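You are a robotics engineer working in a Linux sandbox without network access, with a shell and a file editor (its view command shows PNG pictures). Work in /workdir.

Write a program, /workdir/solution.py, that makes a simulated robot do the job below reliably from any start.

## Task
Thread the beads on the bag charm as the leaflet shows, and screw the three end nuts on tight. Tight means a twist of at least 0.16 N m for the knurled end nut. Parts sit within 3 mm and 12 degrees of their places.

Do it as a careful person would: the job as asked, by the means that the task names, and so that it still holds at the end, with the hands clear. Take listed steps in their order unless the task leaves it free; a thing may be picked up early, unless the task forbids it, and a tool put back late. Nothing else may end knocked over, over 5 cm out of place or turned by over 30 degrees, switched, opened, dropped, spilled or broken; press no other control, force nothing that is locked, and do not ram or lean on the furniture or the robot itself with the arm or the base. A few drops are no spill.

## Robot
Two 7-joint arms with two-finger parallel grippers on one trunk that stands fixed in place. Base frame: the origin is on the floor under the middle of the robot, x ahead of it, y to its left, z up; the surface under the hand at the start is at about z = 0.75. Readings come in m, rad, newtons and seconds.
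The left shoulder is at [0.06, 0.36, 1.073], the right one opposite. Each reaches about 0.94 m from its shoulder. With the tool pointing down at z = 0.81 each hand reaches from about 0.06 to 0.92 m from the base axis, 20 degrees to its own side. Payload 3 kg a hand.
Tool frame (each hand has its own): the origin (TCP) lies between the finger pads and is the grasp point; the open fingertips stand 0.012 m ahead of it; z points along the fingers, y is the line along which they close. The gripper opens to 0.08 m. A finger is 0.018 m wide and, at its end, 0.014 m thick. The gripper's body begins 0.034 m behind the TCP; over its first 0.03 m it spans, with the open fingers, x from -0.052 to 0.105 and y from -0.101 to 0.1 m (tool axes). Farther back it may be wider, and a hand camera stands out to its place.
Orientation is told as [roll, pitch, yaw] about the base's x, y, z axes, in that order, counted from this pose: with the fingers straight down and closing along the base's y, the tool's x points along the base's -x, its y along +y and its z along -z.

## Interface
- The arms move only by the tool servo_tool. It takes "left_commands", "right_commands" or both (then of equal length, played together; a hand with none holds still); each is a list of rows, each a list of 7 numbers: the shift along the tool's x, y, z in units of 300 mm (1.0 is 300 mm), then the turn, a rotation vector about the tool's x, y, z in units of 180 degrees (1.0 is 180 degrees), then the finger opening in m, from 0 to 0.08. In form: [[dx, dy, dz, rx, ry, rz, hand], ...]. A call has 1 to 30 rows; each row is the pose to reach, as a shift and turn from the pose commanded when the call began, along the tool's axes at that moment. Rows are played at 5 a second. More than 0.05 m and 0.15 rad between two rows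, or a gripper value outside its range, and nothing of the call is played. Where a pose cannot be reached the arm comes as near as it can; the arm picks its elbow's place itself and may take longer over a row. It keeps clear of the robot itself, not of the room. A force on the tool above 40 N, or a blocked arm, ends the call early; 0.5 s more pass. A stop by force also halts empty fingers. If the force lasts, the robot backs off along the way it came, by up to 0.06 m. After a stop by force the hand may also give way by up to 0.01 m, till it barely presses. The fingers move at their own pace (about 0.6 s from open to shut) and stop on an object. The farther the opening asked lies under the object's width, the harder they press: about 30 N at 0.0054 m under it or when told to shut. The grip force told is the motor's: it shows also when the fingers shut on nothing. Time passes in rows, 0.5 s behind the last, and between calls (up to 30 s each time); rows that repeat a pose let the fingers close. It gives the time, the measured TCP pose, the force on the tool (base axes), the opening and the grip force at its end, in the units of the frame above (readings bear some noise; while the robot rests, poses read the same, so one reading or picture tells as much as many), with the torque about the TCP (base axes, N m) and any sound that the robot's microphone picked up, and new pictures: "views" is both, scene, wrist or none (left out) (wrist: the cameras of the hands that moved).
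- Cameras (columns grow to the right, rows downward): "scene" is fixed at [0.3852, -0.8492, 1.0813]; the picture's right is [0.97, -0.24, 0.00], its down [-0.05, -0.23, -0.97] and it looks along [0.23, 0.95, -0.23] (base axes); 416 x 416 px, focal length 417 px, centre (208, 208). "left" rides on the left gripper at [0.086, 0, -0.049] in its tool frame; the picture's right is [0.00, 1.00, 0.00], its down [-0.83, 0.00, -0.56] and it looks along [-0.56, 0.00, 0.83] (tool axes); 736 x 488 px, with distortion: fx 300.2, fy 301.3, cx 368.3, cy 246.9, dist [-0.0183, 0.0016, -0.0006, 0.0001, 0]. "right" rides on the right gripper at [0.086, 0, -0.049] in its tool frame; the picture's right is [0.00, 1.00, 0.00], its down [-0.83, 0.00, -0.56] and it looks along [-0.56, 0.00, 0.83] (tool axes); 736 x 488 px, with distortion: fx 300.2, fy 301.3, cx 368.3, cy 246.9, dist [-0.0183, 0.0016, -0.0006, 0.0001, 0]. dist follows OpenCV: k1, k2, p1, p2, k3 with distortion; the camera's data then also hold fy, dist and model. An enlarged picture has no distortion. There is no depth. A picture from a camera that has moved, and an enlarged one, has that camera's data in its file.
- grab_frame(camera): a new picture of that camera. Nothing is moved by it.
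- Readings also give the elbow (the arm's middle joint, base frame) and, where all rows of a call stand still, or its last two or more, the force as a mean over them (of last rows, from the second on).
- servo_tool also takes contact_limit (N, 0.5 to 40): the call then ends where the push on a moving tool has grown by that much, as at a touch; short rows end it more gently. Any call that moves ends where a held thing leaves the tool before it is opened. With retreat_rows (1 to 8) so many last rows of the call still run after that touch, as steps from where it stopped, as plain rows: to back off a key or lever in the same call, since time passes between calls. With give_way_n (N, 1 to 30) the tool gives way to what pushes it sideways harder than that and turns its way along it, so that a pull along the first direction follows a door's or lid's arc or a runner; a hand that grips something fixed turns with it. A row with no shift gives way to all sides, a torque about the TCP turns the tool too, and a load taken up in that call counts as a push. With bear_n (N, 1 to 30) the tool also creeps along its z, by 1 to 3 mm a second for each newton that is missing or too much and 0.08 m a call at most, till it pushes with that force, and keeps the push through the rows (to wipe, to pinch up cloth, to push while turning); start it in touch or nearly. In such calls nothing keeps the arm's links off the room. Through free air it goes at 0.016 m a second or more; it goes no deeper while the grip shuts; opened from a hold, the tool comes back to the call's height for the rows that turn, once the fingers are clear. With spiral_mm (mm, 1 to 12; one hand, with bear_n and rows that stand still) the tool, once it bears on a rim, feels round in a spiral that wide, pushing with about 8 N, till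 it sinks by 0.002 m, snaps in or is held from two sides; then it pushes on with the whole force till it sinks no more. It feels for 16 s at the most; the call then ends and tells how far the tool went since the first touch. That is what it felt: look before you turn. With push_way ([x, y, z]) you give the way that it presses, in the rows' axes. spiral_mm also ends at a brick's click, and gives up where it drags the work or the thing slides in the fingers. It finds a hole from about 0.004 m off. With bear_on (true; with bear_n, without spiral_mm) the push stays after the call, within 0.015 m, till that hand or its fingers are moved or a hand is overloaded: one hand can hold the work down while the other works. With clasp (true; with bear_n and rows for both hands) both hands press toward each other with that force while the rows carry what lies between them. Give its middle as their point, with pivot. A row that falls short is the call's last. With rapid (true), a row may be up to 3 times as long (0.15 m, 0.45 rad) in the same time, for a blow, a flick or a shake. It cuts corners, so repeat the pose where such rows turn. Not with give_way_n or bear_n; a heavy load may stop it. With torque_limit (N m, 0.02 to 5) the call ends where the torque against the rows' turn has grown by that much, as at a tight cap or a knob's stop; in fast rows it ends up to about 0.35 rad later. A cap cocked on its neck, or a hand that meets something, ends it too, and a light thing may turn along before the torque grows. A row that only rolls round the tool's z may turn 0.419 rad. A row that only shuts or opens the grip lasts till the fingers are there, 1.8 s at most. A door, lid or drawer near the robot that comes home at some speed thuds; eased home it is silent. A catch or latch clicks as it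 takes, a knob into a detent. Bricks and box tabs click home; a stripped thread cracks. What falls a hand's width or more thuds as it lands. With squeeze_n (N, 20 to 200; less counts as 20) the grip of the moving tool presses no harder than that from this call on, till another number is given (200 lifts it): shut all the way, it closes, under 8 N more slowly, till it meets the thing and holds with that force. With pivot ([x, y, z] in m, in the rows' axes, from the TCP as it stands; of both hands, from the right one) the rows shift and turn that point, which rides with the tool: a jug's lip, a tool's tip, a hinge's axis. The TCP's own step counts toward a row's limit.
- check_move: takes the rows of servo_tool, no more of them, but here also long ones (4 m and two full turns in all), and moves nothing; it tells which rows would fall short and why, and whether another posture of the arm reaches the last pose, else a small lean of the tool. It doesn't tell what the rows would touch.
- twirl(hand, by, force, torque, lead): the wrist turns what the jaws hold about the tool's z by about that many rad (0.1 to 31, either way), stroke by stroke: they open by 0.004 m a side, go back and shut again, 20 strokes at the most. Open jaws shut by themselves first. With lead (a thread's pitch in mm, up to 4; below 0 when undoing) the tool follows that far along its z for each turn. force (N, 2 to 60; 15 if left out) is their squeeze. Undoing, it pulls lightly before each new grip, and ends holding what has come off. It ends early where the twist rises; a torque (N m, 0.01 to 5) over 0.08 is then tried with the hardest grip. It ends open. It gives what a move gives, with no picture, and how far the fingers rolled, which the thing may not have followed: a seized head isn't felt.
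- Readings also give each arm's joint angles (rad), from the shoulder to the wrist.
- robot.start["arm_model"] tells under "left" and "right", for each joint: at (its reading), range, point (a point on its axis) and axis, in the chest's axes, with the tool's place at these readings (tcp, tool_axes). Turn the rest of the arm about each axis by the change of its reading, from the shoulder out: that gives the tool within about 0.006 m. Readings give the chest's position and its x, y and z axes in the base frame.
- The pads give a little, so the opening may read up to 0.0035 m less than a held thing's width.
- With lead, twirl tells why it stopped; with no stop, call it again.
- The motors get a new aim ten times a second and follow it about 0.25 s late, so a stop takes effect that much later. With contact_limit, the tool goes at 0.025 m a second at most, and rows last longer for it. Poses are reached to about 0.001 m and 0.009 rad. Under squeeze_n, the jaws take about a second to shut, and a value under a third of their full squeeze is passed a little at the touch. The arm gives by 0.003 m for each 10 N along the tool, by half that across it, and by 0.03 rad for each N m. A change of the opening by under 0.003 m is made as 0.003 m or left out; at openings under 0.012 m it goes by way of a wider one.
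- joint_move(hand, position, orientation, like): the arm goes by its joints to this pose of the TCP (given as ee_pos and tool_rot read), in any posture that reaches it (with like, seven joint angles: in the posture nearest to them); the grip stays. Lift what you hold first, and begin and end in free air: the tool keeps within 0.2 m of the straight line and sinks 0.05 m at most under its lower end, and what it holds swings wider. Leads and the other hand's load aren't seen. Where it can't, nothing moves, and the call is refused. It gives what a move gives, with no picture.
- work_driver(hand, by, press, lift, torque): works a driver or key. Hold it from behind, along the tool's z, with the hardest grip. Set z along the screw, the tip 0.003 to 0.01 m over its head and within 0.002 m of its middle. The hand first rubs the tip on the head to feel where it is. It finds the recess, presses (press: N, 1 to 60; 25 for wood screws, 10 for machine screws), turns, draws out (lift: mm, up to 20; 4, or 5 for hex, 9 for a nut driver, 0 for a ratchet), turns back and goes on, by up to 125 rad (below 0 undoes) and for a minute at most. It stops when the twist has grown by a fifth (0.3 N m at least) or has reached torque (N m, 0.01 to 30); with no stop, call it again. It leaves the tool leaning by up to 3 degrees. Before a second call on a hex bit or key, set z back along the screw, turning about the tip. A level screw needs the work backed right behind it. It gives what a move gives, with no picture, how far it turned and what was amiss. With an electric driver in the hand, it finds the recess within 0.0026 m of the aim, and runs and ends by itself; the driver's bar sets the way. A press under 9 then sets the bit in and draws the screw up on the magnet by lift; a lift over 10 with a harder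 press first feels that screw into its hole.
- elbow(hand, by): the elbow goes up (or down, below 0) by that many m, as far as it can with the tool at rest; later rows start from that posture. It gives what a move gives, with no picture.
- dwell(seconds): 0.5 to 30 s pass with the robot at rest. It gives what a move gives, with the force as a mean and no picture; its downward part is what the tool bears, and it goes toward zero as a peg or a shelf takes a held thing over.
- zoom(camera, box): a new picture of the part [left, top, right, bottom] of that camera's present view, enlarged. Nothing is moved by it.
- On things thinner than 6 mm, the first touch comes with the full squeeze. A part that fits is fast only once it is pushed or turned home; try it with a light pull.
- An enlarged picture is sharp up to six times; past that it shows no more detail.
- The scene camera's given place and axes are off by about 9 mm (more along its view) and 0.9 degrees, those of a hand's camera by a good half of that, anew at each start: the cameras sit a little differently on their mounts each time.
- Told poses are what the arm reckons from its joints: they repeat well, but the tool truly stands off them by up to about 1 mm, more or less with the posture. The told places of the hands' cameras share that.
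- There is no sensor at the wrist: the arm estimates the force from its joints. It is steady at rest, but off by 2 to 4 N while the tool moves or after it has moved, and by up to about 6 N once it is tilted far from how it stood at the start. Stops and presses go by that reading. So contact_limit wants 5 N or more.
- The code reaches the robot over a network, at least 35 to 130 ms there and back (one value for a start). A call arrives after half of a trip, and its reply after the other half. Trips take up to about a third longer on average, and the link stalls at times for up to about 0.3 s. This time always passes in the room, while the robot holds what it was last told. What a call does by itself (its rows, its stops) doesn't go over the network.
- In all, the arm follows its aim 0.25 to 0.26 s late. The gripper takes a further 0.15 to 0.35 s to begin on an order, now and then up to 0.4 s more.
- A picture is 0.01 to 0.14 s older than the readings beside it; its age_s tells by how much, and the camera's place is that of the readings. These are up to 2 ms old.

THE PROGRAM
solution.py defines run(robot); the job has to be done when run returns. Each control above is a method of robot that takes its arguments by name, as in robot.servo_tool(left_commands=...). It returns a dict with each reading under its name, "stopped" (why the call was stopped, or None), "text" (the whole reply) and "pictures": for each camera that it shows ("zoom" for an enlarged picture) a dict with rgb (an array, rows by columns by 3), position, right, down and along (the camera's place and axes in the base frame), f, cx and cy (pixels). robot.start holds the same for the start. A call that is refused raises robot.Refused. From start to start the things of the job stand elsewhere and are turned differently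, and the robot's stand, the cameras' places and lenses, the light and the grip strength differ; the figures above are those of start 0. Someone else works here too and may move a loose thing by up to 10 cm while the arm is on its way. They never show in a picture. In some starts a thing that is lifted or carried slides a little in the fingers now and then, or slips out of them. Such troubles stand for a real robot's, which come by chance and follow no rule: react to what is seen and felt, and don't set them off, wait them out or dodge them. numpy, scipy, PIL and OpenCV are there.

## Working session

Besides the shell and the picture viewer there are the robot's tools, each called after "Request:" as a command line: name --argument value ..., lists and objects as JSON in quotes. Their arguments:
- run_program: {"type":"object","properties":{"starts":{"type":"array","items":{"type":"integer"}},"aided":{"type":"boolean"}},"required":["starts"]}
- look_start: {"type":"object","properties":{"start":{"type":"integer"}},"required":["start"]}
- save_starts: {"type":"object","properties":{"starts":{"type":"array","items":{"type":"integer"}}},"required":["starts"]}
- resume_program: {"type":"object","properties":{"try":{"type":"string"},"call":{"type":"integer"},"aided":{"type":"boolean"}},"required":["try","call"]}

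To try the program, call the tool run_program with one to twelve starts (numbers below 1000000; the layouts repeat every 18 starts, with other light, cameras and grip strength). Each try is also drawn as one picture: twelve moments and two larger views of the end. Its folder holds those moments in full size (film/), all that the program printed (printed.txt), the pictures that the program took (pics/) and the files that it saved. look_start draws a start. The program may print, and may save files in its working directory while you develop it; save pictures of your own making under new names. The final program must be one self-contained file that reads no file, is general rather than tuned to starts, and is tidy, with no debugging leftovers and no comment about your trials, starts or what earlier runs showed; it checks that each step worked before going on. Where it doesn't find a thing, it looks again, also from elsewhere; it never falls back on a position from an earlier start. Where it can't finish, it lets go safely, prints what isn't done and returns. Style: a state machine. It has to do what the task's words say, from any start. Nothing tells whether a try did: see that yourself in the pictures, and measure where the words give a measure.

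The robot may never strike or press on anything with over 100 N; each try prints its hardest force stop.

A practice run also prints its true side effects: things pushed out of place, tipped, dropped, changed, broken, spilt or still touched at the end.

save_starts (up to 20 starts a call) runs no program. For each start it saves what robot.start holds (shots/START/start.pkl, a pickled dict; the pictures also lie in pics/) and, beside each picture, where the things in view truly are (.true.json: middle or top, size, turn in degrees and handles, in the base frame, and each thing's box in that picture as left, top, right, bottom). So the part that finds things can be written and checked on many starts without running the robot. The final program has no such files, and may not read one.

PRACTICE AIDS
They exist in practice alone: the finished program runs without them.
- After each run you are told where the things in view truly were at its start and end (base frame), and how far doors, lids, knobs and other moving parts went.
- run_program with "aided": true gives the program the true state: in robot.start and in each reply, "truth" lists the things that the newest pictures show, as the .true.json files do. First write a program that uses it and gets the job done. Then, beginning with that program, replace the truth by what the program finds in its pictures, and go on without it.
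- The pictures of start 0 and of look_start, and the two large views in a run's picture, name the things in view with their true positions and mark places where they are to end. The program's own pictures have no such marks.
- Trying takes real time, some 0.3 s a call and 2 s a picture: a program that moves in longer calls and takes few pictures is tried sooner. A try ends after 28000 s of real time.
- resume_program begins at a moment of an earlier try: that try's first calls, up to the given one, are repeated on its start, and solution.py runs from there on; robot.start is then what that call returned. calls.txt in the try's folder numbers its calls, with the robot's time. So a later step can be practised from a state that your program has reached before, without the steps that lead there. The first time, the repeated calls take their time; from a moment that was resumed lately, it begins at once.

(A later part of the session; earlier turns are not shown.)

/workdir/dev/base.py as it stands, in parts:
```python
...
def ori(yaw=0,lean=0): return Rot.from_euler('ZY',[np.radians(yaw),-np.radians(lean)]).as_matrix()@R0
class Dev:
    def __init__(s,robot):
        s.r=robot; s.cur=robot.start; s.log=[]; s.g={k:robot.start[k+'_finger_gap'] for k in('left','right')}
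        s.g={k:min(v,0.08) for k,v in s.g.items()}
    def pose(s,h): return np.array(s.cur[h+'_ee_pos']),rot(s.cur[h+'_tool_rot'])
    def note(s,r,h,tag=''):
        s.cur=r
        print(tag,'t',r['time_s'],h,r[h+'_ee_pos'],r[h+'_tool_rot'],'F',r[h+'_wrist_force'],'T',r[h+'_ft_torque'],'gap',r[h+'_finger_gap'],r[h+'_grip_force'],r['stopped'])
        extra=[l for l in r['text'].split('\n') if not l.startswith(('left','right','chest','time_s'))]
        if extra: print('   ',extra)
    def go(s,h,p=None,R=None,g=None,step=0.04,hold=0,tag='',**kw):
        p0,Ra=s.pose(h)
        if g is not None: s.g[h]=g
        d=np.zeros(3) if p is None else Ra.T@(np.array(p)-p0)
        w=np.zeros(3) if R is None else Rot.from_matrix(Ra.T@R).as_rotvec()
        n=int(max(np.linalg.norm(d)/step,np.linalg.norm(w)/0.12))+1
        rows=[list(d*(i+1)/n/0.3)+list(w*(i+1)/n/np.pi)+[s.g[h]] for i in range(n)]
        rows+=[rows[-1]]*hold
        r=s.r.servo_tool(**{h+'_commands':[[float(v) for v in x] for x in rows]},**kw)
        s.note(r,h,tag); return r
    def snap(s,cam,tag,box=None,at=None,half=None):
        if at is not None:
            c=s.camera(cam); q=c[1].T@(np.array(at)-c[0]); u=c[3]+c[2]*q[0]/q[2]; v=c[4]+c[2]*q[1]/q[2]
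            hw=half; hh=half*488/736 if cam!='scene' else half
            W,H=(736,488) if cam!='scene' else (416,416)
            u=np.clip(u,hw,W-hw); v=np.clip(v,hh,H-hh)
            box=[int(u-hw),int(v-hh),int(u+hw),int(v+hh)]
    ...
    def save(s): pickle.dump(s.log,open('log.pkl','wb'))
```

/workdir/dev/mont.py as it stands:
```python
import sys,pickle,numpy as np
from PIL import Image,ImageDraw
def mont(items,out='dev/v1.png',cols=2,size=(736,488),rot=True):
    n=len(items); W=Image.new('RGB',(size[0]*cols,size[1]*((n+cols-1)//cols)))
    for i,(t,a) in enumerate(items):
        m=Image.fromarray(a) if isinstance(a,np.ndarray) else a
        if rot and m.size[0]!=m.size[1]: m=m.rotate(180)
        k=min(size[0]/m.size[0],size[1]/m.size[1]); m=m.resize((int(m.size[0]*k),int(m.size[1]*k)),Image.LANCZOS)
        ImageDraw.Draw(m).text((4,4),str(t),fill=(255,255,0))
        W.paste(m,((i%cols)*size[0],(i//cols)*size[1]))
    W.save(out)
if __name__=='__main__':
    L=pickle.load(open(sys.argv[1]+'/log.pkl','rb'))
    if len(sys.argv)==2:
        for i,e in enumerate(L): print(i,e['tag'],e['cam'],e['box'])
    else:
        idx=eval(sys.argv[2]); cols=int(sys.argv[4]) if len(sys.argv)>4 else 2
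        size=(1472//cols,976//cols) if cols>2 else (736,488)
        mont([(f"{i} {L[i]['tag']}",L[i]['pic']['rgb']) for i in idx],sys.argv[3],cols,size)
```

View /workdir/dev/v1.png

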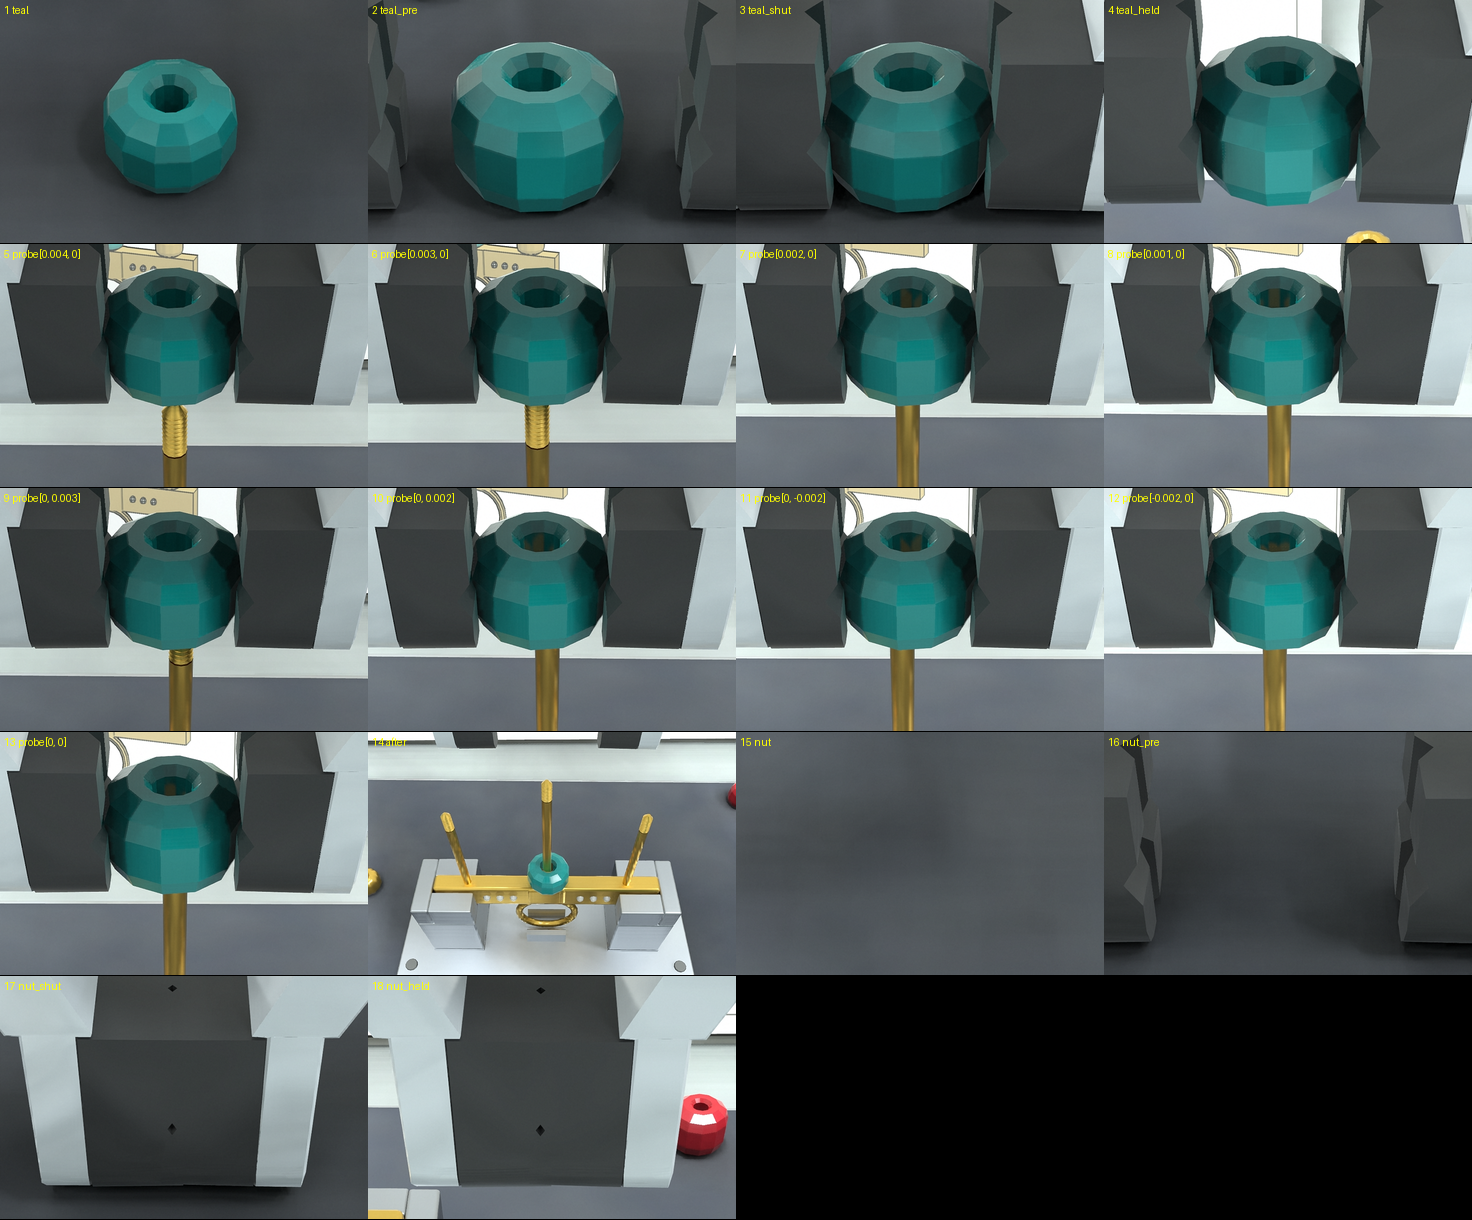

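```bash
cd /workdir; python3 - <<'E'
s=open('dev/base.py').read()
s=s.replace("""        s.g={k:min(v,0.08) for k,v in s.g.items()}
""","""        s.g={k:min(v,0.08) for k,v in s.g.items()}
        s.cmd={k:s.pose(k) for k in('left','right')}
""")
s=s.replace("p0,Ra=s.pose(h)\n        if g","p0,Ra=s.cmd[h]\n        if g")
s=s.replace("""        s.note(r,h,tag); return r
""","""        s.note(r,h,tag)
        tp,tR=p0+Ra@d,Ra@Rot.from_rotvec(w).as_matrix(); mp,mR=s.pose(h)
        ew=Rot.from_matrix(mR@tR.T).as_rotvec()
        print('      err',np.round((mp-tp)*1000,1),np.round(ew*1000))
        s.cmd[h]=(mp,mR) if r['stopped'] else (tp+0.2*(mp-tp),Rot.from_rotvec(0.2*ew).as_matrix()@tR)
        return r
""")
s=s.replace("'chest','time_s'))]","'chest','time_s','stops so'))]")
open('dev/base.py','w').write(s)
E
cat dev/base.py > solution.py; cat >> solution.py <<'E'
def run(robot):
    d=Dev(robot); h='right'
    d.go('left',[0.45,0.40,1.05],ori(0,0))
    R=ori(0,0)
    def near(q):
        d.snap(h,'wide'); t=[np.array(x['centre']) for x in d.log[-1]['truth'] if 'nut' in x['name']]
        return min(t,key=lambda c:np.linalg.norm(c-q))
    q=np.array([0.579,-0.083,0.769])
    d.go(h,[q[0],q[1],0.90],R,g=0.03); d.go(h,q+[0,0,0.05],R); q=near(q); d.go(h,q+[0,0,0.03],R);q=near(q); d.snap(h,'nut',at=q,half=61)
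    d.go(h,[q[0],q[1],0.78],R,step=0.01); d.go(h,[q[0],q[1],0.777],R,step=0.002,contact_limit=8); d.snap(h,'nut_pre',at=q,half=61)
    d.go(h,g=0.0,squeeze_n=25,tag='shut'); d.snap(h,'nut_shut',at=q,half=61)
    d.go(h,[q[0],q[1],0.90],R,tag='lift'); d.snap(h,'nut_held',at=[q[0],q[1],0.893],half=61)
    pin=np.array([0.66,0,0.869])
    d.go(h,[0.66,0,0.90],R)
    for off in ([0.003,0],[0.002,0],[0.001,0],[0,0.002],[0,0.001],[0,-0.001],[-0.001,0],[-0.002,0],[0,0]):
        p=pin+[off[0],off[1],0.015+0.003]
        d.go(h,p,R,step=0.005,tag='above')
        d.go(h,p-[0,0,0.012],R,step=0.001,contact_limit=6,tag=f'probe {off}')
        d.snap(h,f'probe{off}',at=d.pose(h)[0]-[0,0,0.012],half=75)
        if off!=[0,0]: d.go(h,d.cmd[h][0]*[1,1,0]+[0,0,0.888],R,step=0.005,tag='up')
    for i in range(5):
        r=robot.twirl(hand=h,by=15,force=15,torque=0.2,lead=0.7); d.note(r,h,'twirl')
        d.snap(h,'twirled',at=d.pose(h)[0]-[0,0,0.012],half=75); print([t for t in d.log[-1]['truth'] if 'nut' in t['name'] and t['centre'][2]>0.8])
        if r['stopped']: break
    d.cmd[h]=d.pose(h)
    d.go(h,d.pose(h)[0]+[0,0,0.04],None,g=0.024)
    d.snap(h,'end',at=[0.66,0,0.85],half=100)
    d.save()
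E
```

```text
(no output)
```

Request:
run_program --starts '[12]' --aided true

```text
start 12: the program ran to its end; ended at 218 s after 58 calls; force stops 0; side effects: none; picture: runs/006_start12/film.png
truly, at the start (base frame, m): barrel bead middle [0.686, 0.104, 0.767], turned -47.0 degrees; barrel bead middle [0.654, -0.205, 0.768], turned 29.0 degrees; barrel bead middle [0.541, 0.086, 0.769], turned -98.0 degrees; barrel bead middle [0.608, -0.221, 0.768], turned 18.0 degrees; barrel bead middle [0.676, 0.151, 0.767], turned 66.0 degrees; barrel bead middle [0.757, -0.134, 0.769], turned 151.0 degrees; barrel bead middle [0.739, 0.264, 0.769], turned -27.0 degrees; barrel bead middle [0.733, -0.246, 0.767], turned 88.0 degrees; barrel bead middle [0.773, 0.216, 0.768], turned -36.0 degrees; barrel bead middle [0.537, -0.062, 0.769], turned -93.0 degrees; knurled end nut middle [0.583, 0.047, 0.769], turned 77.0 degrees; knurled end nut middle [0.58, 0.0, 0.769], turned -90.0 degrees; knurled end nut middle [0.579, -0.083, 0.769], turned 26.0 degrees; charm bar middle [0.66, 0.0, 0.817], turned -90.0 degrees; charm work board middle [0.65, 0.0, 0.779], turned -90.0 degrees; pink t-shirt middle [0.625, -0.538, 0.776], its own corners (two of the hem, then the upper outer ends) [[0.57, -0.561, 0.756], [0.596, -0.514, 0.752], [0.634, -0.571, 0.751], [0.624, -0.392, 0.757]], the middle of its top edge [0.665, -0.5, 0.752], 20% lying open
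truly, at the end (base frame, m): barrel bead middle [0.686, 0.104, 0.767], turned -47.0 degrees; barrel bead middle [0.654, -0.205, 0.768], turned 29.0 degrees; barrel bead middle [0.541, 0.086, 0.769], turned -98.0 degrees; barrel bead middle [0.608, -0.221, 0.768], turned 18.0 degrees; barrel bead middle [0.676, 0.151, 0.767], turned 66.0 degrees; barrel bead middle [0.757, -0.134, 0.769], turned 151.0 degrees; barrel bead middle [0.739, 0.264, 0.769], turned -27.0 degrees; barrel bead middle [0.733, -0.246, 0.767], turned 88.0 degrees; barrel bead middle [0.773, 0.216, 0.768], turned -36.0 degrees; barrel bead middle [0.537, -0.062, 0.769], turned -93.0 degrees; knurled end nut middle [0.583, 0.047, 0.769], turned 77.0 degrees; knurled end nut middle [0.58, 0.0, 0.769], turned -90.0 degrees; knurled end nut middle [0.66, 0.0, 0.869], turned 25.0 degrees; charm bar middle [0.66, 0.0, 0.817], turned -90.0 degrees; charm work board middle [0.65, 0.0, 0.779], turned -90.0 degrees; bag charm leaflet middle [0.931, -0.022, 0.883], turned -89.0 degrees
0.0] F [0.3, -0.9, 1.0] T [-0.06, 0.06, 0.01] gap 0.0135 22.3 stopped in row 11 (right hand): the force on the tool changed by as much as was asked; the commanded pose now lies on the row's line, as far along as the tool got
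    ["stopped in row 11 (right hand): the force on the tool changed by as much as was asked; the commanded pose now lies on the row's line, as far along as the tool got"]
      err [ 0.3 -0.   6. ] [-4.  0.  0.]
up t 48.8 right [0.6578, -0.0002, 0.8873] [0.007, 0.002, 0.0] F [0.0, -0.9, -1.6] T [-0.04, 0.03, 0.01] gap 0.0135 23.2 None
      err [-0.5 -0.2 -0.7] [ 7.  2. -0.]
above t 49.5 right [0.6594, 0.0005, 0.8871] [0.004, 0.001, 0.0] F [-0.5, -0.8, -0.6] T [-0.04, 0.2, -0.06] gap 0.0135 22.7 None
      err [-0.6  0.5  0.1] [ 4.  1. -0.]
probe [0, 0] t 52.4 right [0.6602, 0.0002, 0.8808] [0.004, 0.0, 0.0] F [1.1, -0.5, 0.1] T [-0.06, 0.14, 0.08] gap 0.0135 22.6 stopped in row 11 (right hand): the force on the tool changed by as much as was asked; the commanded pose now lies on the row's line, as far along as the tool got
    ["stopped in row 11 (right hand): the force on the tool changed by as much as was asked; the commanded pose now lies on the row's line, as far along as the tool got"]
      err [0.2 0.2 5.8] [4. 0. 0.]
twirl t 111.9 right [0.6601, -0.0006, 0.8791] [0.009, 0.004, 0.704] F [-0.9, -0.7, -1.1] T [-0.04, 0.09, -0.03] gap 0.0226 0.0 None
    ['fingers rolled: 14.992', 'strokes: 7']
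[{'name': 'knurled end nut', 'centre': [0.66, 0.0, 0.871], 'size': [0.015, 0.015, 0.014], 'yaw': -117.0, 'tilt': 0, 'foot_top_z': [0.864, 0.879]}]
twirl t 171.7 right [0.6607, -0.0013, 0.8791] [0.002, 0.009, 1.398] F [-0.4, -0.2, 0.9] T [-0.09, 0.02, 0.02] gap 0.0226 0.1 None
    ['fingers rolled: 14.992', 'strokes: 7']
[{'name': 'knurled end nut', 'centre': [0.66, 0.0, 0.87], 'size': [0.015, 0.015, 0.014], 'yaw': 103.0, 'tilt': 0, 'foot_top_z': [0.863, 0.877]}]
twirl t 216.7 right [0.6618, -0.0005, 0.88] [-0.002, 0.002, 0.768] F [-0.3, -1.0, 0.4] T [-0.01, 0.09, 0.01] gap 0.0232 0.1 the twist at the wrist rose to the torque asked for
    ['fingers rolled: 7.645', 'strokes: 6', 'stopped: the twist at the wrist rose to the torque asked for']
[{'name': 'knurled end nut', 'centre': [0.66, 0.0, 0.869], 'size': [0.015, 0.015, 0.014], 'yaw': 25.0, 'tilt': 0, 'foot_top_z': [0.862, 0.876]}]
 t 217.8 right [0.6614, -0.0003, 0.92] [-0.002, 0.002, 0.768] F [0.7, 0.2, 0.5] T [-0.12, 0.23, 0.09] gap 0.0232 0.1 None
      err [-0.4  0.2  0. ] [0. 0. 0.]
```

```bash
cd /workdir; grep -v '^    \["stopped in' runs/006_start12/printed.txt | cut -c1-150 | head -70; python3 dev/mont.py runs/006_start12 "range(2,19)" dev/v1.png 4
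```

```text
 t 1.6 left [0.4495, 0.3997, 1.0498] [-0.002, 0.002, -0.002] F [-1.2, -1.5, -0.4] T [0.02, -0.2, 0.0] gap 0.08 0.1 None
      err [-0.5 -0.3 -0.2] [-2.  2. -2.]
 t 3.6 right [0.5792, -0.0829, 0.8997] [-0.002, 0.0, 0.0] F [0.2, -0.6, 0.7] T [-0.1, 0.15, 0.09] gap 0.0298 0.1 None
      err [ 0.2  0.1 -0.3] [-2. -0.  0.]
 t 4.7 right [0.5792, -0.0828, 0.819] [0.0, 0.0, 0.0] F [0.7, -1.1, -0.1] T [0.05, 0.13, -0.01] gap 0.0298 0.0 None
      err [0.2 0.2 0. ] [ 0. -0.  0.]
 t 5.6 right [0.5793, -0.0827, 0.7994] [0.0, 0.0, 0.0] F [0.5, -0.6, 0.4] T [-0.08, 0.07, 0.0] gap 0.0298 0.2 None
      err [0.3 0.3 0.4] [-0.  0. -0.]
 t 6.8 right [0.579, -0.083, 0.7802] [0.0, 0.0, 0.0] F [0.6, -1.1, 0.6] T [0.12, 0.1, 0.01] gap 0.0298 0.0 None
      err [0.  0.  0.2] [ 0. -0.  0.]
 t 7.8 right [0.5791, -0.0832, 0.7766] [0.0, 0.0, 0.0] F [-0.3, -0.9, 0.2] T [0.09, 0.11, 0.02] gap 0.0298 0.0 None
      err [ 0.1 -0.2 -0.4] [-0.  0. -0.]
shut t 9.4 right [0.5792, -0.0831, 0.7767] [0.0, 0.0, 0.0] F [-0.3, -0.8, 0.1] T [0.07, 0.11, 0.03] gap 0.0135 22.5 None
      err [ 0.2 -0.1 -0.2] [-0.  0. -0.]
lift t 10.9 right [0.5787, -0.0836, 0.8994] [-0.002, 0.002, 0.0] F [-1.3, -1.3, -0.8] T [0.03, 0.04, -0.05] gap 0.0135 22.6 None
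      err [-0.3 -0.6 -0.6] [-2.  2.  0.]
 t 12.2 right [0.6597, -0.0004, 0.9] [-0.002, 0.0, 0.002] F [-1.4, -1.1, 0.8] T [-0.04, -0.01, -0.08] gap 0.0135 22.7 None
      err [-0.3 -0.4  0. ] [-2. -0.  2.]
above t 13.3 right [0.6632, -0.0003, 0.8869] [0.0, 0.0, 0.0] F [0.0, -2.2, 1.6] T [0.11, 0.18, 0.1] gap 0.0135 23.0 None
      err [ 0.2 -0.3 -0.1] [-0. -0.  0.]
probe [0.003, 0] t 15.7 right [0.6639, -0.0003, 0.8841] [0.0, 0.0, 0.0] F [-0.4, -1.2, 1.2] T [0.07, 0.12, 0.06] gap 0.0135 22.5 stopped in row 9 (rig
      err [ 0.9 -0.3  9.1] [-0.  0.  0.]
up t 16.5 right [0.6635, 0.0002, 0.8875] [0.0, 0.0, 0.0] F [0.3, -2.3, -0.5] T [0.19, 0.15, 0.12] gap 0.0135 22.6 None
      err [-0.4  0.5 -0.5] [0. 0. 0.]
above t 17.3 right [0.6619, 0.0003, 0.8871] [0.0, 0.0, 0.0] F [0.4, -2.1, -0.5] T [0.25, 0.12, 0.04] gap 0.0135 23.2 None
      err [-0.1  0.3  0.1] [0. 0. 0.]
probe [0.002, 0] t 20.2 right [0.6614, 0.0003, 0.8809] [0.0, 0.0, 0.0] F [0.8, -0.8, 1.0] T [0.01, 0.28, 0.12] gap 0.0135 23.3 stopped in row 11 (righ
      err [-0.6  0.3  5.9] [0. 0. 0.]
up t 21.2 right [0.6616, 0.0005, 0.8878] [0.0, -0.002, 0.0] F [-0.6, -0.8, -1.6] T [-0.16, 0.07, 0.01] gap 0.0135 23.2 None
      err [ 0.2  0.2 -0.2] [ 0. -2.  0.]
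above t 22.0 right [0.6614, 0.0003, 0.8858] [0.0, 0.0, 0.0] F [-1.0, -0.9, -0.7] T [-0.09, 0.07, 0.0] gap 0.0135 22.4 None
      err [ 0.4  0.3 -1.2] [0. 0. 0.]
probe [0.001, 0] t 24.7 right [0.6614, -0.0001, 0.8809] [0.0, 0.0, 0.0] F [-0.2, -0.3, 0.9] T [0.0, 0.02, 0.15] gap 0.0135 22.1 stopped in row 11 (rig
      err [ 0.4 -0.1  5.9] [ 0. -0.  0.]
up t 25.8 right [0.661, 0.0004, 0.8878] [0.0, 0.0, 0.0] F [0.0, -0.7, -1.5] T [0.01, 0.23, -0.04] gap 0.0135 22.7 None
      err [-0.4  0.5 -0.2] [0. 0. 0.]
above t 26.5 right [0.6606, 0.0012, 0.8873] [-0.003, -0.001, 0.0] F [-0.4, -3.5, 0.8] T [-0.14, 0.01, 0.05] gap 0.0135 22.7 None
      err [ 0.6 -0.8  0.3] [-3. -1. -0.]
probe [0, 0.002] t 29.2 right [0.6597, 0.0011, 0.8812] [-0.003, -0.001, 0.0] F [1.1, -1.3, -0.2] T [-0.35, 0.03, 0.05] gap 0.0135 22.7 stopped in row 
      err [-0.3 -0.9  6.2] [-3. -1. -0.]
up t 30.3 right [0.6593, 0.0027, 0.8879] [-0.002, 0.0, 0.0] F [-0.2, -0.7, -2.7] T [-0.26, 0.19, 0.05] gap 0.0135 22.7 None
      err [-0.4  1.6 -0.1] [-2.  0.  0.]
above t 31.1 right [0.6602, 0.0021, 0.8865] [0.0, 0.0, 0.0] F [-0.3, -0.2, -1.5] T [-0.13, 0.17, 0.13] gap 0.0135 22.8 None
      err [ 0.2  1.1 -0.5] [0. 0. 0.]
probe [0, 0.001] t 33.7 right [0.6605, 0.0008, 0.8809] [0.0, 0.0, 0.0] F [0.3, -1.0, -0.4] T [-0.08, 0.0, -0.02] gap 0.0135 22.3 stopped in row 10 (ri
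      err [ 0.5 -0.2  5.9] [-0.  0.  0.]
up t 34.8 right [0.6597, 0.0017, 0.8882] [0.007, 0.001, 0.0] F [0.3, -0.9, -1.3] T [-0.05, 0.1, -0.08] gap 0.0135 22.6 None
      err [-0.8  0.9  0.2] [ 7.  1. -0.]
above t 35.5 right [0.6599, 0.0006, 0.887] [0.009, 0.001, 0.0] F [0.1, -0.4, -0.5] T [0.08, 0.09, 0.11] gap 0.0135 23.1 None
      err [-0.1  1.6  0. ] [ 9.  1. -0.]
probe [0, -0.001] t 38.4 right [0.66, -0.0003, 0.881] [0.009, 0.001, 0.0] F [0.0, -0.4, 1.8] T [0.0, 0.05, 0.08] gap 0.0135 22.3 stopped in row 12 (ri
      err [0.  0.7 6. ] [ 9.  1. -0.]
up t 39.5 right [0.6601, -0.0001, 0.8876] [-0.004, 0.0, 0.0] F [0.8, -0.1, -0.6] T [-0.01, 0.22, -0.06] gap 0.0135 23.0 None
      err [ 0.1  0.2 -0.4] [-4.  0.  0.]
above t 40.3 right [0.6584, -0.0003, 0.8864] [-0.004, -0.002, 0.0] F [1.2, 0.5, 0.5] T [-0.06, 0.06, 0.03] gap 0.0135 22.9 None
      err [-0.6 -0.3 -0.6] [-4. -2. -0.]
probe [-0.001, 0] t 43.0 right [0.6594, -0.0, 0.881] [-0.004, 0.0, 0.0] F [0.2, -0.9, 1.5] T [0.02, 0.09, 0.07] gap 0.0135 23.1 stopped in row 11 (rig
      err [ 0.4 -0.   6. ] [-4. -0. -0.]
up t 44.1 right [0.6586, 0.0004, 0.8876] [-0.004, 0.0, 0.0] F [0.0, -0.7, -1.0] T [-0.05, 0.11, -0.06] gap 0.0135 23.1 None
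      err [-0.8  0.4 -0.4] [-4.  0.  0.]
above t 44.8 right [0.6577, -0.0, 0.8866] [-0.004, 0.0, 0.0] F [0.4, -0.3, -0.7] T [0.02, 0.14, -0.02] gap 0.0135 22.4 None
      err [-0.3 -0.  -0.4] [-4.  0.  0.]
probe [-0.002, 0] t 47.6 right [0.6583, -0.0, 0.881] [-0.004, 0.0, 0.0] F [0.3, -0.9, 1.0] T [-0.06, 0.06, 0.01] gap 0.0135 22.3 stopped in row 11 (ri
      err [ 0.3 -0.   6. ] [-4.  0.  0.]
up t 48.8 right [0.6578, -0.0002, 0.8873] [0.007, 0.002, 0.0] F [0.0, -0.9, -1.6] T [-0.04, 0.03, 0.01] gap 0.0135 23.2 None
      err [-0.5 -0.2 -0.7] [ 7.  2. -0.]
above t 49.5 right [0.6594, 0.0005, 0.8871] [0.004, 0.001, 0.0] F [-0.5, -0.8, -0.6] T [-0.04, 0.2, -0.06] gap 0.0135 22.7 None
      err [-0.6  0.5  0.1] [ 4.  1. -0.]
probe [0, 0] t 52.4 right [0.6602, 0.0002, 0.8808] [0.004, 0.0, 0.0] F [1.1, -0.5, 0.1] T [-0.06, 0.14, 0.08] gap 0.0135 22.6 stopped in row 11 (right
      err [0.2 0.2 5.8] [4. 0. 0.]
```

View /workdir/dev/v1.png

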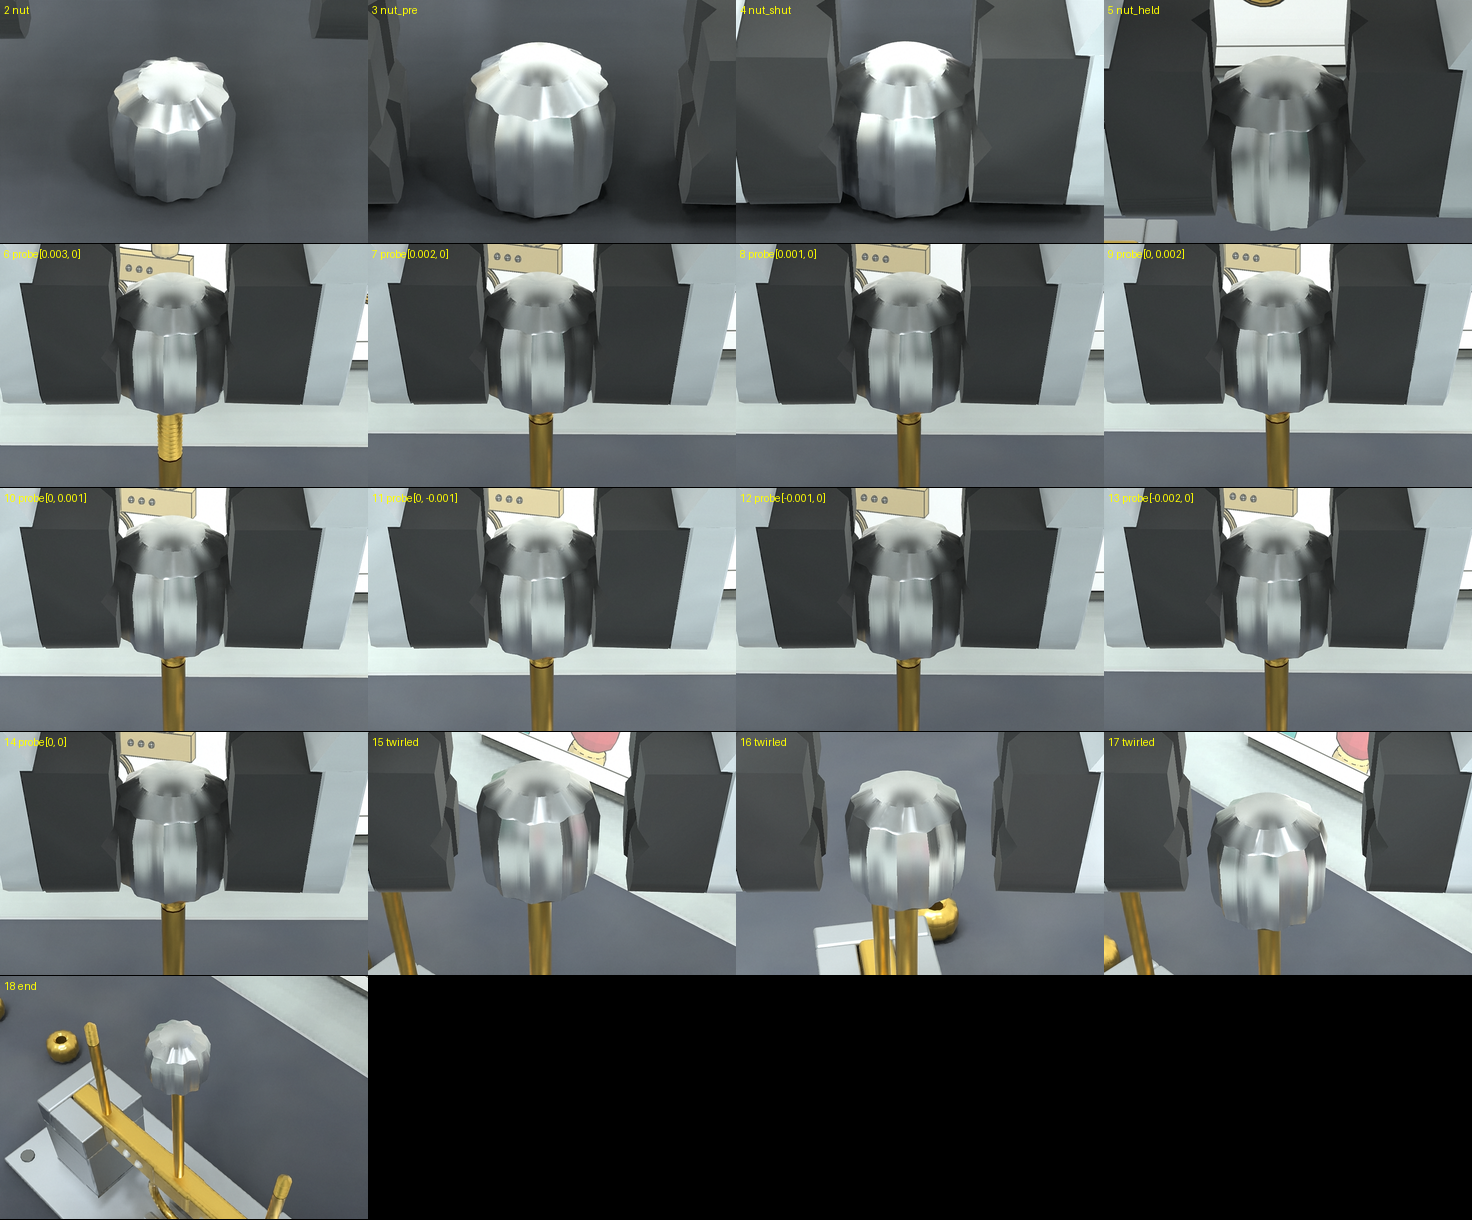

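```bash
cd /workdir; tail -12 runs/006_start12/calls.txt; cat dev/base.py > solution.py; cat >> solution.py <<'E'
import time
def run(robot):
    d=Dev(robot); h='right'
    def tr(r): print('   ',[(t['centre'],t['yaw'],t['foot_top_z']) for t in r.get('truth',[]) if ('nut' in t['name'] or 'bar' in t['name']) and t['centre'][2]>0.8])
    t0=time.time()
    for by,tq in ((2,0.1),(1.5,0.1),(12,0.1),(3,0.12),(3,0.16),(3,0.2),(3,0.2),(3,0.25),(3,0.3),(3,0.35),(3,0.4),(3,0.5),(3,0.6),(3,0.8)):
        r=robot.twirl(hand=h,by=by,force=15,torque=tq,lead=0.6); d.note(r,h,f'twirl {by} {tq}'); print(time.time()-t0)
        d.snap(h,'twirled',at=d.pose(h)[0]-[0,0,0.012],half=75); tr(d.log[-1])
    d.save()
E
```

```text
47 48.8 s servo_tool
48 49.5 s servo_tool
49 52.4 s servo_tool
50 52.5 s zoom
51 111.9 s twirl
52 111.9 s zoom
53 171.7 s twirl
54 171.8 s zoom
55 216.7 s twirl
56 216.8 s zoom
57 217.8 s servo_tool
58 217.8 s zoom
```

Request:
resume_program --try "006_start12" --call 54 --aided true

```text
start 12: the program crashed; ended at 180 s after 1 calls; force stops 0; side effects: none; picture: runs/007_start12/film.png
truly, at the start (base frame, m): barrel bead middle [0.686, 0.104, 0.767], turned -47.0 degrees; barrel bead middle [0.654, -0.205, 0.768], turned 29.0 degrees; barrel bead middle [0.541, 0.086, 0.769], turned -98.0 degrees; barrel bead middle [0.608, -0.221, 0.768], turned 18.0 degrees; barrel bead middle [0.676, 0.151, 0.767], turned 66.0 degrees; barrel bead middle [0.757, -0.134, 0.769], turned 151.0 degrees; barrel bead middle [0.739, 0.264, 0.769], turned -27.0 degrees; barrel bead middle [0.733, -0.246, 0.767], turned 88.0 degrees; barrel bead middle [0.773, 0.216, 0.768], turned -36.0 degrees; barrel bead middle [0.537, -0.062, 0.769],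 turned -93.0 degrees; knurled end nut middle [0.583, 0.047, 0.769], turned 77.0 degrees; knurled end nut middle [0.58, 0.0, 0.769], turned -90.0 degrees; knurled end nut middle [0.579, -0.083, 0.769], turned 26.0 degrees; charm bar middle [0.66, 0.0, 0.817], turned -90.0 degrees; charm work board middle [0.65, 0.0, 0.779], turned -90.0 degrees; pink t-shirt middle [0.625, -0.538, 0.776], its own corners (two of the hem, then the upper outer ends) [[0.57, -0.561, 0.756], [0.596, -0.514, 0.752], [0.634, -0.571, 0.751], [0.624, -0.392, 0.757]], the middle of its top edge [0.665, -0.5, 0.752], 20% lying open
truly, at the end (base frame, m): barrel bead middle [0.686, 0.104, 0.767], turned -47.0 degrees; barrel bead middle [0.654, -0.205, 0.768], turned 29.0 degrees; barrel bead middle [0.541, 0.086, 0.769], turned -98.0 degrees; barrel bead middle [0.608, -0.221, 0.768], turned 18.0 degrees; barrel bead middle [0.676, 0.151, 0.767], turned 66.0 degrees; barrel bead middle [0.757, -0.134, 0.769], turned 151.0 degrees; barrel bead middle [0.739, 0.264, 0.769], turned -27.0 degrees; barrel bead middle [0.733, -0.246, 0.767], turned 88.0 degrees; barrel bead middle [0.773, 0.216, 0.768], turned -36.0 degrees; barrel bead middle [0.537, -0.062, 0.769], turned -93.0 degrees; knurled end nut middle [0.583, 0.047, 0.769], turned 77.0 degrees; knurled end nut middle [0.58, 0.0, 0.769], turned -90.0 degrees; knurled end nut middle [0.66, 0.0, 0.87], turned -12.0 degrees; charm bar middle [0.66, 0.0, 0.817], turned -90.0 degrees; charm work board middle [0.65, 0.0, 0.779], turned -90.0 degrees; bag charm leaflet middle [0.931, -0.022, 0.883], turned -89.0 degrees
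twirl 2 0.1 t 179.9 right [0.6602, 0.0002, 0.8789] [-0.003, -0.002, -0.606] F [-0.8, -0.7, 0.2] T [-0.05, -0.04, 0.08] gap 0.0226 0.0 None
    ['fingers rolled: 2.007', 'strokes: 2']
30.82365107536316
Traceback (most recent call last):
  File "solution.py", line 56, in run
    d.snap(h,'twirled',at=d.pose(h)[0]-[0,0,0.012],half=75); tr(d.log[-1])
    ~~~~~~^^^^^^^^^^^^^^^^^^^^^^^^^^^^^^^^^^^^^^^^^^^^^^^^^
  File "solution.py", line 34, in snap
    c=s.camera(cam); q=c[1].T@(np.array(at)-c[0]); u=c[3]+c[2]*q[0]/q[2]; v=c[4]+c[2]*q[1]/q[2]
  File "solution.py", line 44, in camera
    st=s.r.start; p=st['pictures'][cam]; Rc=np.array([p['right'],p['down'],p['along']]).T
                    ~~~~~~~~~~~~~~^^^^^
KeyError: 'right'
```

```bash
cd /workdir; cut -c1-250 runs/007*/printed.txt
```

```text
twirl 2 0.1 t 179.9 right [0.6602, 0.0002, 0.8789] [-0.003, -0.002, -0.606] F [-0.8, -0.7, 0.2] T [-0.05, -0.04, 0.08] gap 0.0226 0.0 None
    ['fingers rolled: 2.007', 'strokes: 2']
30.82365107536316
Traceback (most recent call last):
  File "solution.py", line 56, in run
    d.snap(h,'twirled',at=d.pose(h)[0]-[0,0,0.012],half=75); tr(d.log[-1])
    ~~~~~~^^^^^^^^^^^^^^^^^^^^^^^^^^^^^^^^^^^^^^^^^^^^^^^^^
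  File "solution.py", line 34, in snap
    c=s.camera(cam); q=c[1].T@(np.array(at)-c[0]); u=c[3]+c[2]*q[0]/q[2]; v=c[4]+c[2]*q[1]/q[2]
  File "solution.py", line 44, in camera
    st=s.r.start; p=st['pictures'][cam]; Rc=np.array([p['right'],p['down'],p['along']]).T
                    ~~~~~~~~~~~~~~^^^^^
KeyError: 'right'
```

```bash
cd /workdir; sed -i "s/d.snap(h,'twirled',at=d.pose(h)\[0\]-\[0,0,0.012\],half=75)/d.snap(h,'twirled',box=[293,310,443,410])/" solution.py
```

```text
(no output)
```

Request:
resume_program --try "006_start12" --call 54 --aided true

```text
start 12: the program ran to its end; ended at 460 s after 28 calls; force stops 0; side effects: none; picture: runs/008_start12/film.png
truly, at the start (base frame, m): barrel bead middle [0.686, 0.104, 0.767], turned -47.0 degrees; barrel bead middle [0.654, -0.205, 0.768], turned 29.0 degrees; barrel bead middle [0.541, 0.086, 0.769], turned -98.0 degrees; barrel bead middle [0.608, -0.221, 0.768], turned 18.0 degrees; barrel bead middle [0.676, 0.151, 0.767], turned 66.0 degrees; barrel bead middle [0.757, -0.134, 0.769], turned 151.0 degrees; barrel bead middle [0.739, 0.264, 0.769], turned -27.0 degrees; barrel bead middle [0.733, -0.246, 0.767], turned 88.0 degrees; barrel bead middle [0.773, 0.216, 0.768], turned -36.0 degrees; barrel bead middle [0.537, -0.062, 0.769], turned -93.0 degrees; knurled end nut middle [0.583, 0.047, 0.769], turned 77.0 degrees; knurled end nut middle [0.58, 0.0, 0.769], turned -90.0 degrees; knurled end nut middle [0.579, -0.083, 0.769], turned 26.0 degrees; charm bar middle [0.66, 0.0, 0.817], turned -90.0 degrees; charm work board middle [0.65, 0.0, 0.779], turned -90.0 degrees; pink t-shirt middle [0.625, -0.538, 0.776], its own corners (two of the hem,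 then the upper outer ends) [[0.57, -0.561, 0.756], [0.596, -0.514, 0.752], [0.634, -0.571, 0.751], [0.624, -0.392, 0.757]], the middle of its top edge [0.665, -0.5, 0.752], 20% lying open
truly, at the end (base frame, m): barrel bead middle [0.686, 0.104, 0.767], turned -47.0 degrees; barrel bead middle [0.654, -0.205, 0.768], turned 29.0 degrees; barrel bead middle [0.541, 0.086, 0.769], turned -98.0 degrees; barrel bead middle [0.608, -0.221, 0.768], turned 18.0 degrees; barrel bead middle [0.676, 0.151, 0.767], turned 66.0 degrees; barrel bead middle [0.757, -0.134, 0.769], turned 151.0 degrees; barrel bead middle [0.739, 0.264, 0.769], turned -27.0 degrees; barrel bead middle [0.733, -0.246, 0.767], turned 88.0 degrees; barrel bead middle [0.773, 0.216, 0.768], turned -36.0 degrees; barrel bead middle [0.537, -0.062, 0.769], turned -93.0 degrees; knurled end nut middle [0.583, 0.047, 0.769], turned 77.0 degrees; knurled end nut middle [0.58, 0.0, 0.769], turned -90.0 degrees; knurled end nut middle [0.66, 0.0, 0.869], turned 29.0 degrees; charm bar middle [0.66, 0.0, 0.817], turned -90.0 degrees; charm work board middle [0.65, 0.0, 0.779], turned -90.0 degrees; bag charm leaflet middle [0.931, -0.022, 0.883], turned -89.0 degrees
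0.2 None
    ['fingers rolled: 3.002', 'strokes: 3']
320.745352268219
    [([0.66, 0.0, 0.869], 31.0, [0.862, 0.876]), ([0.66, 0.0, 0.817], -90.0, [0.766, 0.869])]
twirl 3 0.2 t 300.4 right [0.6599, -0.0002, 0.879] [0.007, 0.011, -1.037] F [-0.5, -1.8, 0.5] T [0.18, 0.14, 0.06] gap 0.0233 0.0 None
    ['fingers rolled: 3.002', 'strokes: 3']
386.87120485305786
    [([0.66, 0.0, 0.869], 30.0, [0.862, 0.876]), ([0.66, 0.0, 0.817], -90.0, [0.766, 0.869])]
twirl 3 0.25 t 324.7 right [0.6596, 0.0, 0.8791] [0.01, 0.01, -0.897] F [0.3, -0.1, -0.4] T [-0.07, 0.08, -0.02] gap 0.0242 0.1 None
    ['fingers rolled: 3.002', 'strokes: 3']
446.26105546951294
    [([0.66, 0.0, 0.869], 30.0, [0.862, 0.876]), ([0.66, 0.0, 0.817], -90.0, [0.766, 0.869])]
twirl 3 0.3 t 349.2 right [0.6606, -0.0007, 0.8797] [0.011, 0.011, -0.75] F [-0.5, -0.3, 0.1] T [0.0, 0.13, -0.02] gap 0.0235 0.0 None
    ['fingers rolled: 3.002', 'strokes: 3']
509.5064845085144
    [([0.66, 0.0, 0.869], 30.0, [0.862, 0.876]), ([0.66, 0.0, 0.817], -90.0, [0.766, 0.869])]
twirl 3 0.35 t 373.7 right [0.6617, 0.0003, 0.8803] [0.009, 0.012, -0.612] F [-1.4, -0.4, 0.2] T [-0.15, 0.06, -0.03] gap 0.0224 0.0 None
    ['fingers rolled: 3.002', 'strokes: 3']
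580.1121189594269
    [([0.66, 0.001, 0.869], 30.0, [0.862, 0.876]), ([0.66, 0.001, 0.817], -90.0, [0.766, 0.869])]
twirl 3 0.4 t 397.8 right [0.6614, -0.0009, 0.8799] [0.01, 0.007, -0.473] F [-0.1, -1.2, 0.1] T [0.02, 0.17, -0.04] gap 0.0229 0.0 None
    ['fingers rolled: 3.002', 'strokes: 3']
647.8622071743011
    [([0.66, 0.0, 0.869], 29.0, [0.862, 0.876]), ([0.66, 0.0, 0.817], -90.0, [0.766, 0.869])]
twirl 3 0.5 t 413.8 right [0.6606, 0.0001, 0.8807] [0.006, 0.016, -1.384] F [-0.7, -0.5, 0.2] T [-0.14, 0.14, 0.01] gap 0.0235 0.0 None
    ['fingers rolled: 3.002', 'strokes: 2']
697.4331142902374
    [([0.66, 0.0, 0.869], 29.0, [0.862, 0.876]), ([0.66, 0.0, 0.817], -90.0, [0.766, 0.869])]
twirl 3 0.6 t 436.6 right [0.6597, 0.0004, 0.8816] [0.009, 0.016, -1.246] F [-0.6, -1.1, 0.4] T [0.04, -0.02, 0.08] gap 0.0227 0.1 None
    ['fingers rolled: 3.002', 'strokes: 3']
759.6163859367371
    [([0.66, 0.0, 0.869], 29.0, [0.862, 0.876]), ([0.66, 0.0, 0.817], -90.0, [0.766, 0.869])]
twirl 3 0.8 t 460.3 right [0.6592, 0.0005, 0.8817] [0.01, 0.016, -1.11] F [-0.6, -1.5, 0.3] T [-0.03, 0.06, 0.14] gap 0.0229 0.0 None
    ['fingers rolled: 3.002', 'strokes: 3']
817.699057340622
    [([0.66, 0.0, 0.869], 29.0, [0.862, 0.876]), ([0.66, 0.0, 0.817], -90.0, [0.766, 0.869])]
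```

```bash
cd /workdir; cut -c1-250 runs/008*/printed.txt
```

```text
twirl 2 0.1 t 179.6 right [0.6602, 0.0003, 0.8791] [-0.003, -0.002, -0.599] F [-0.5, -1.0, 0.4] T [0.0, 0.04, 0.0] gap 0.0226 0.1 None
    ['fingers rolled: 2.007', 'strokes: 2']
31.84710431098938
    [([0.66, 0.0, 0.87], -12.0, [0.862, 0.877]), ([0.66, 0.0, 0.817], -90.0, [0.766, 0.869])]
twirl 1.5 0.1 t 193.5 right [0.6609, 0.0004, 0.8787] [-0.003, -0.005, -1.056] F [-0.9, 0.2, 0.7] T [-0.15, -0.06, -0.01] gap 0.0222 0.0 None
    ['fingers rolled: 1.501', 'strokes: 2']
72.60887098312378
    [([0.66, 0.001, 0.869], -97.0, [0.862, 0.877]), ([0.66, 0.001, 0.817], -90.0, [0.766, 0.869])]
twirl 12 0.1 t 228.7 right [0.6609, -0.0, 0.8784] [0.005, -0.003, 1.728] F [-0.2, -0.2, 0.7] T [-0.04, 0.14, 0.02] gap 0.0236 0.1 the twist at the wrist rose to the torque asked for
    ['fingers rolled: 4.416', 'strokes: 4', 'stopped: the twist at the wrist rose to the torque asked for']
167.79442691802979
    [([0.66, 0.0, 0.869], 33.0, [0.862, 0.876]), ([0.66, 0.0, 0.817], -90.0, [0.766, 0.869])]
twirl 3 0.12 t 240.6 right [0.6612, -0.0, 0.8785] [0.005, -0.005, 1.679] F [-0.6, -0.6, -0.9] T [0.07, -0.03, -0.01] gap 0.0226 0.0 the twist at the wrist rose to the torque asked for
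    ['fingers rolled: 0.035', 'strokes: 2', 'stopped: the twist at the wrist rose to the torque asked for']
204.74828124046326
    [([0.66, 0.001, 0.869], 31.0, [0.862, 0.876]), ([0.66, 0.001, 0.817], -90.0, [0.766, 0.869])]
twirl 3 0.16 t 250.8 right [0.661, -0.0, 0.8785] [-0.007, 0.009, -1.316] F [-0.2, -0.2, 1.0] T [-0.02, 0.16, 0.08] gap 0.0227 0.1 None
    ['fingers rolled: 3.002', 'strokes: 2']
245.872412443161
    [([0.66, 0.0, 0.869], 31.0, [0.862, 0.876]), ([0.66, 0.0, 0.817], -90.0, [0.766, 0.869])]
twirl 3 0.2 t 276.1 right [0.6607, -0.0002, 0.8788] [-0.002, 0.012, -1.178] F [-0.1, -0.5, 1.1] T [-0.03, 0.12, -0.02] gap 0.0232 0.2 None
    ['fingers rolled: 3.002', 'strokes: 3']
320.745352268219
    [([0.66, 0.0, 0.869], 31.0, [0.862, 0.876]), ([0.66, 0.0, 0.817], -90.0, [0.766, 0.869])]
twirl 3 0.2 t 300.4 right [0.6599, -0.0002, 0.879] [0.007, 0.011, -1.037] F [-0.5, -1.8, 0.5] T [0.18, 0.14, 0.06] gap 0.0233 0.0 None
    ['fingers rolled: 3.002', 'strokes: 3']
386.87120485305786
    [([0.66, 0.0, 0.869], 30.0, [0.862, 0.876]), ([0.66, 0.0, 0.817], -90.0, [0.766, 0.869])]
twirl 3 0.25 t 324.7 right [0.6596, 0.0, 0.8791] [0.01, 0.01, -0.897] F [0.3, -0.1, -0.4] T [-0.07, 0.08, -0.02] gap 0.0242 0.1 None
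    ['fingers rolled: 3.002', 'strokes: 3']
446.26105546951294
    [([0.66, 0.0, 0.869], 30.0, [0.862, 0.876]), ([0.66, 0.0, 0.817], -90.0, [0.766, 0.869])]
twirl 3 0.3 t 349.2 right [0.6606, -0.0007, 0.8797] [0.011, 0.011, -0.75] F [-0.5, -0.3, 0.1] T [0.0, 0.13, -0.02] gap 0.0235 0.0 None
    ['fingers rolled: 3.002', 'strokes: 3']
509.5064845085144
    [([0.66, 0.0, 0.869], 30.0, [0.862, 0.876]), ([0.66, 0.0, 0.817], -90.0, [0.766, 0.869])]
twirl 3 0.35 t 373.7 right [0.6617, 0.0003, 0.8803] [0.009, 0.012, -0.612] F [-1.4, -0.4, 0.2] T [-0.15, 0.06, -0.03] gap 0.0224 0.0 None
    ['fingers rolled: 3.002', 'strokes: 3']
580.1121189594269
    [([0.66, 0.001, 0.869], 30.0, [0.862, 0.876]), ([0.66, 0.001, 0.817], -90.0, [0.766, 0.869])]
twirl 3 0.4 t 397.8 right [0.6614, -0.0009, 0.8799] [0.01, 0.007, -0.473] F [-0.1, -1.2, 0.1] T [0.02, 0.17, -0.04] gap 0.0229 0.0 None
    ['fingers rolled: 3.002', 'strokes: 3']
647.8622071743011
    [([0.66, 0.0, 0.869], 29.0, [0.862, 0.876]), ([0.66, 0.0, 0.817], -90.0, [0.766, 0.869])]
twirl 3 0.5 t 413.8 right [0.6606, 0.0001, 0.8807] [0.006, 0.016, -1.384] F [-0.7, -0.5, 0.2] T [-0.14, 0.14, 0.01] gap 0.0235 0.0 None
    ['fingers rolled: 3.002', 'strokes: 2']
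697.4331142902374
    [([0.66, 0.0, 0.869], 29.0, [0.862, 0.876]), ([0.66, 0.0, 0.817], -90.0, [0.766, 0.869])]
twirl 3 0.6 t 436.6 right [0.6597, 0.0004, 0.8816] [0.009, 0.016, -1.246] F [-0.6, -1.1, 0.4] T [0.04, -0.02, 0.08] gap 0.0227 0.1 None
    ['fingers rolled: 3.002', 'strokes: 3']
759.6163859367371
    [([0.66, 0.0, 0.869], 29.0, [0.862, 0.876]), ([0.66, 0.0, 0.817], -90.0, [0.766, 0.869])]
twirl 3 0.8 t 460.3 right [0.6592, 0.0005, 0.8817] [0.01, 0.016, -1.11] F [-0.6, -1.5, 0.3] T [-0.03, 0.06, 0.14] gap 0.0229 0.0 None
    ['fingers rolled: 3.002', 'strokes: 3']
817.699057340622
    [([0.66, 0.0, 0.869], 29.0, [0.862, 0.876]), ([0.66, 0.0, 0.817], -90.0, [0.766, 0.869])]
```

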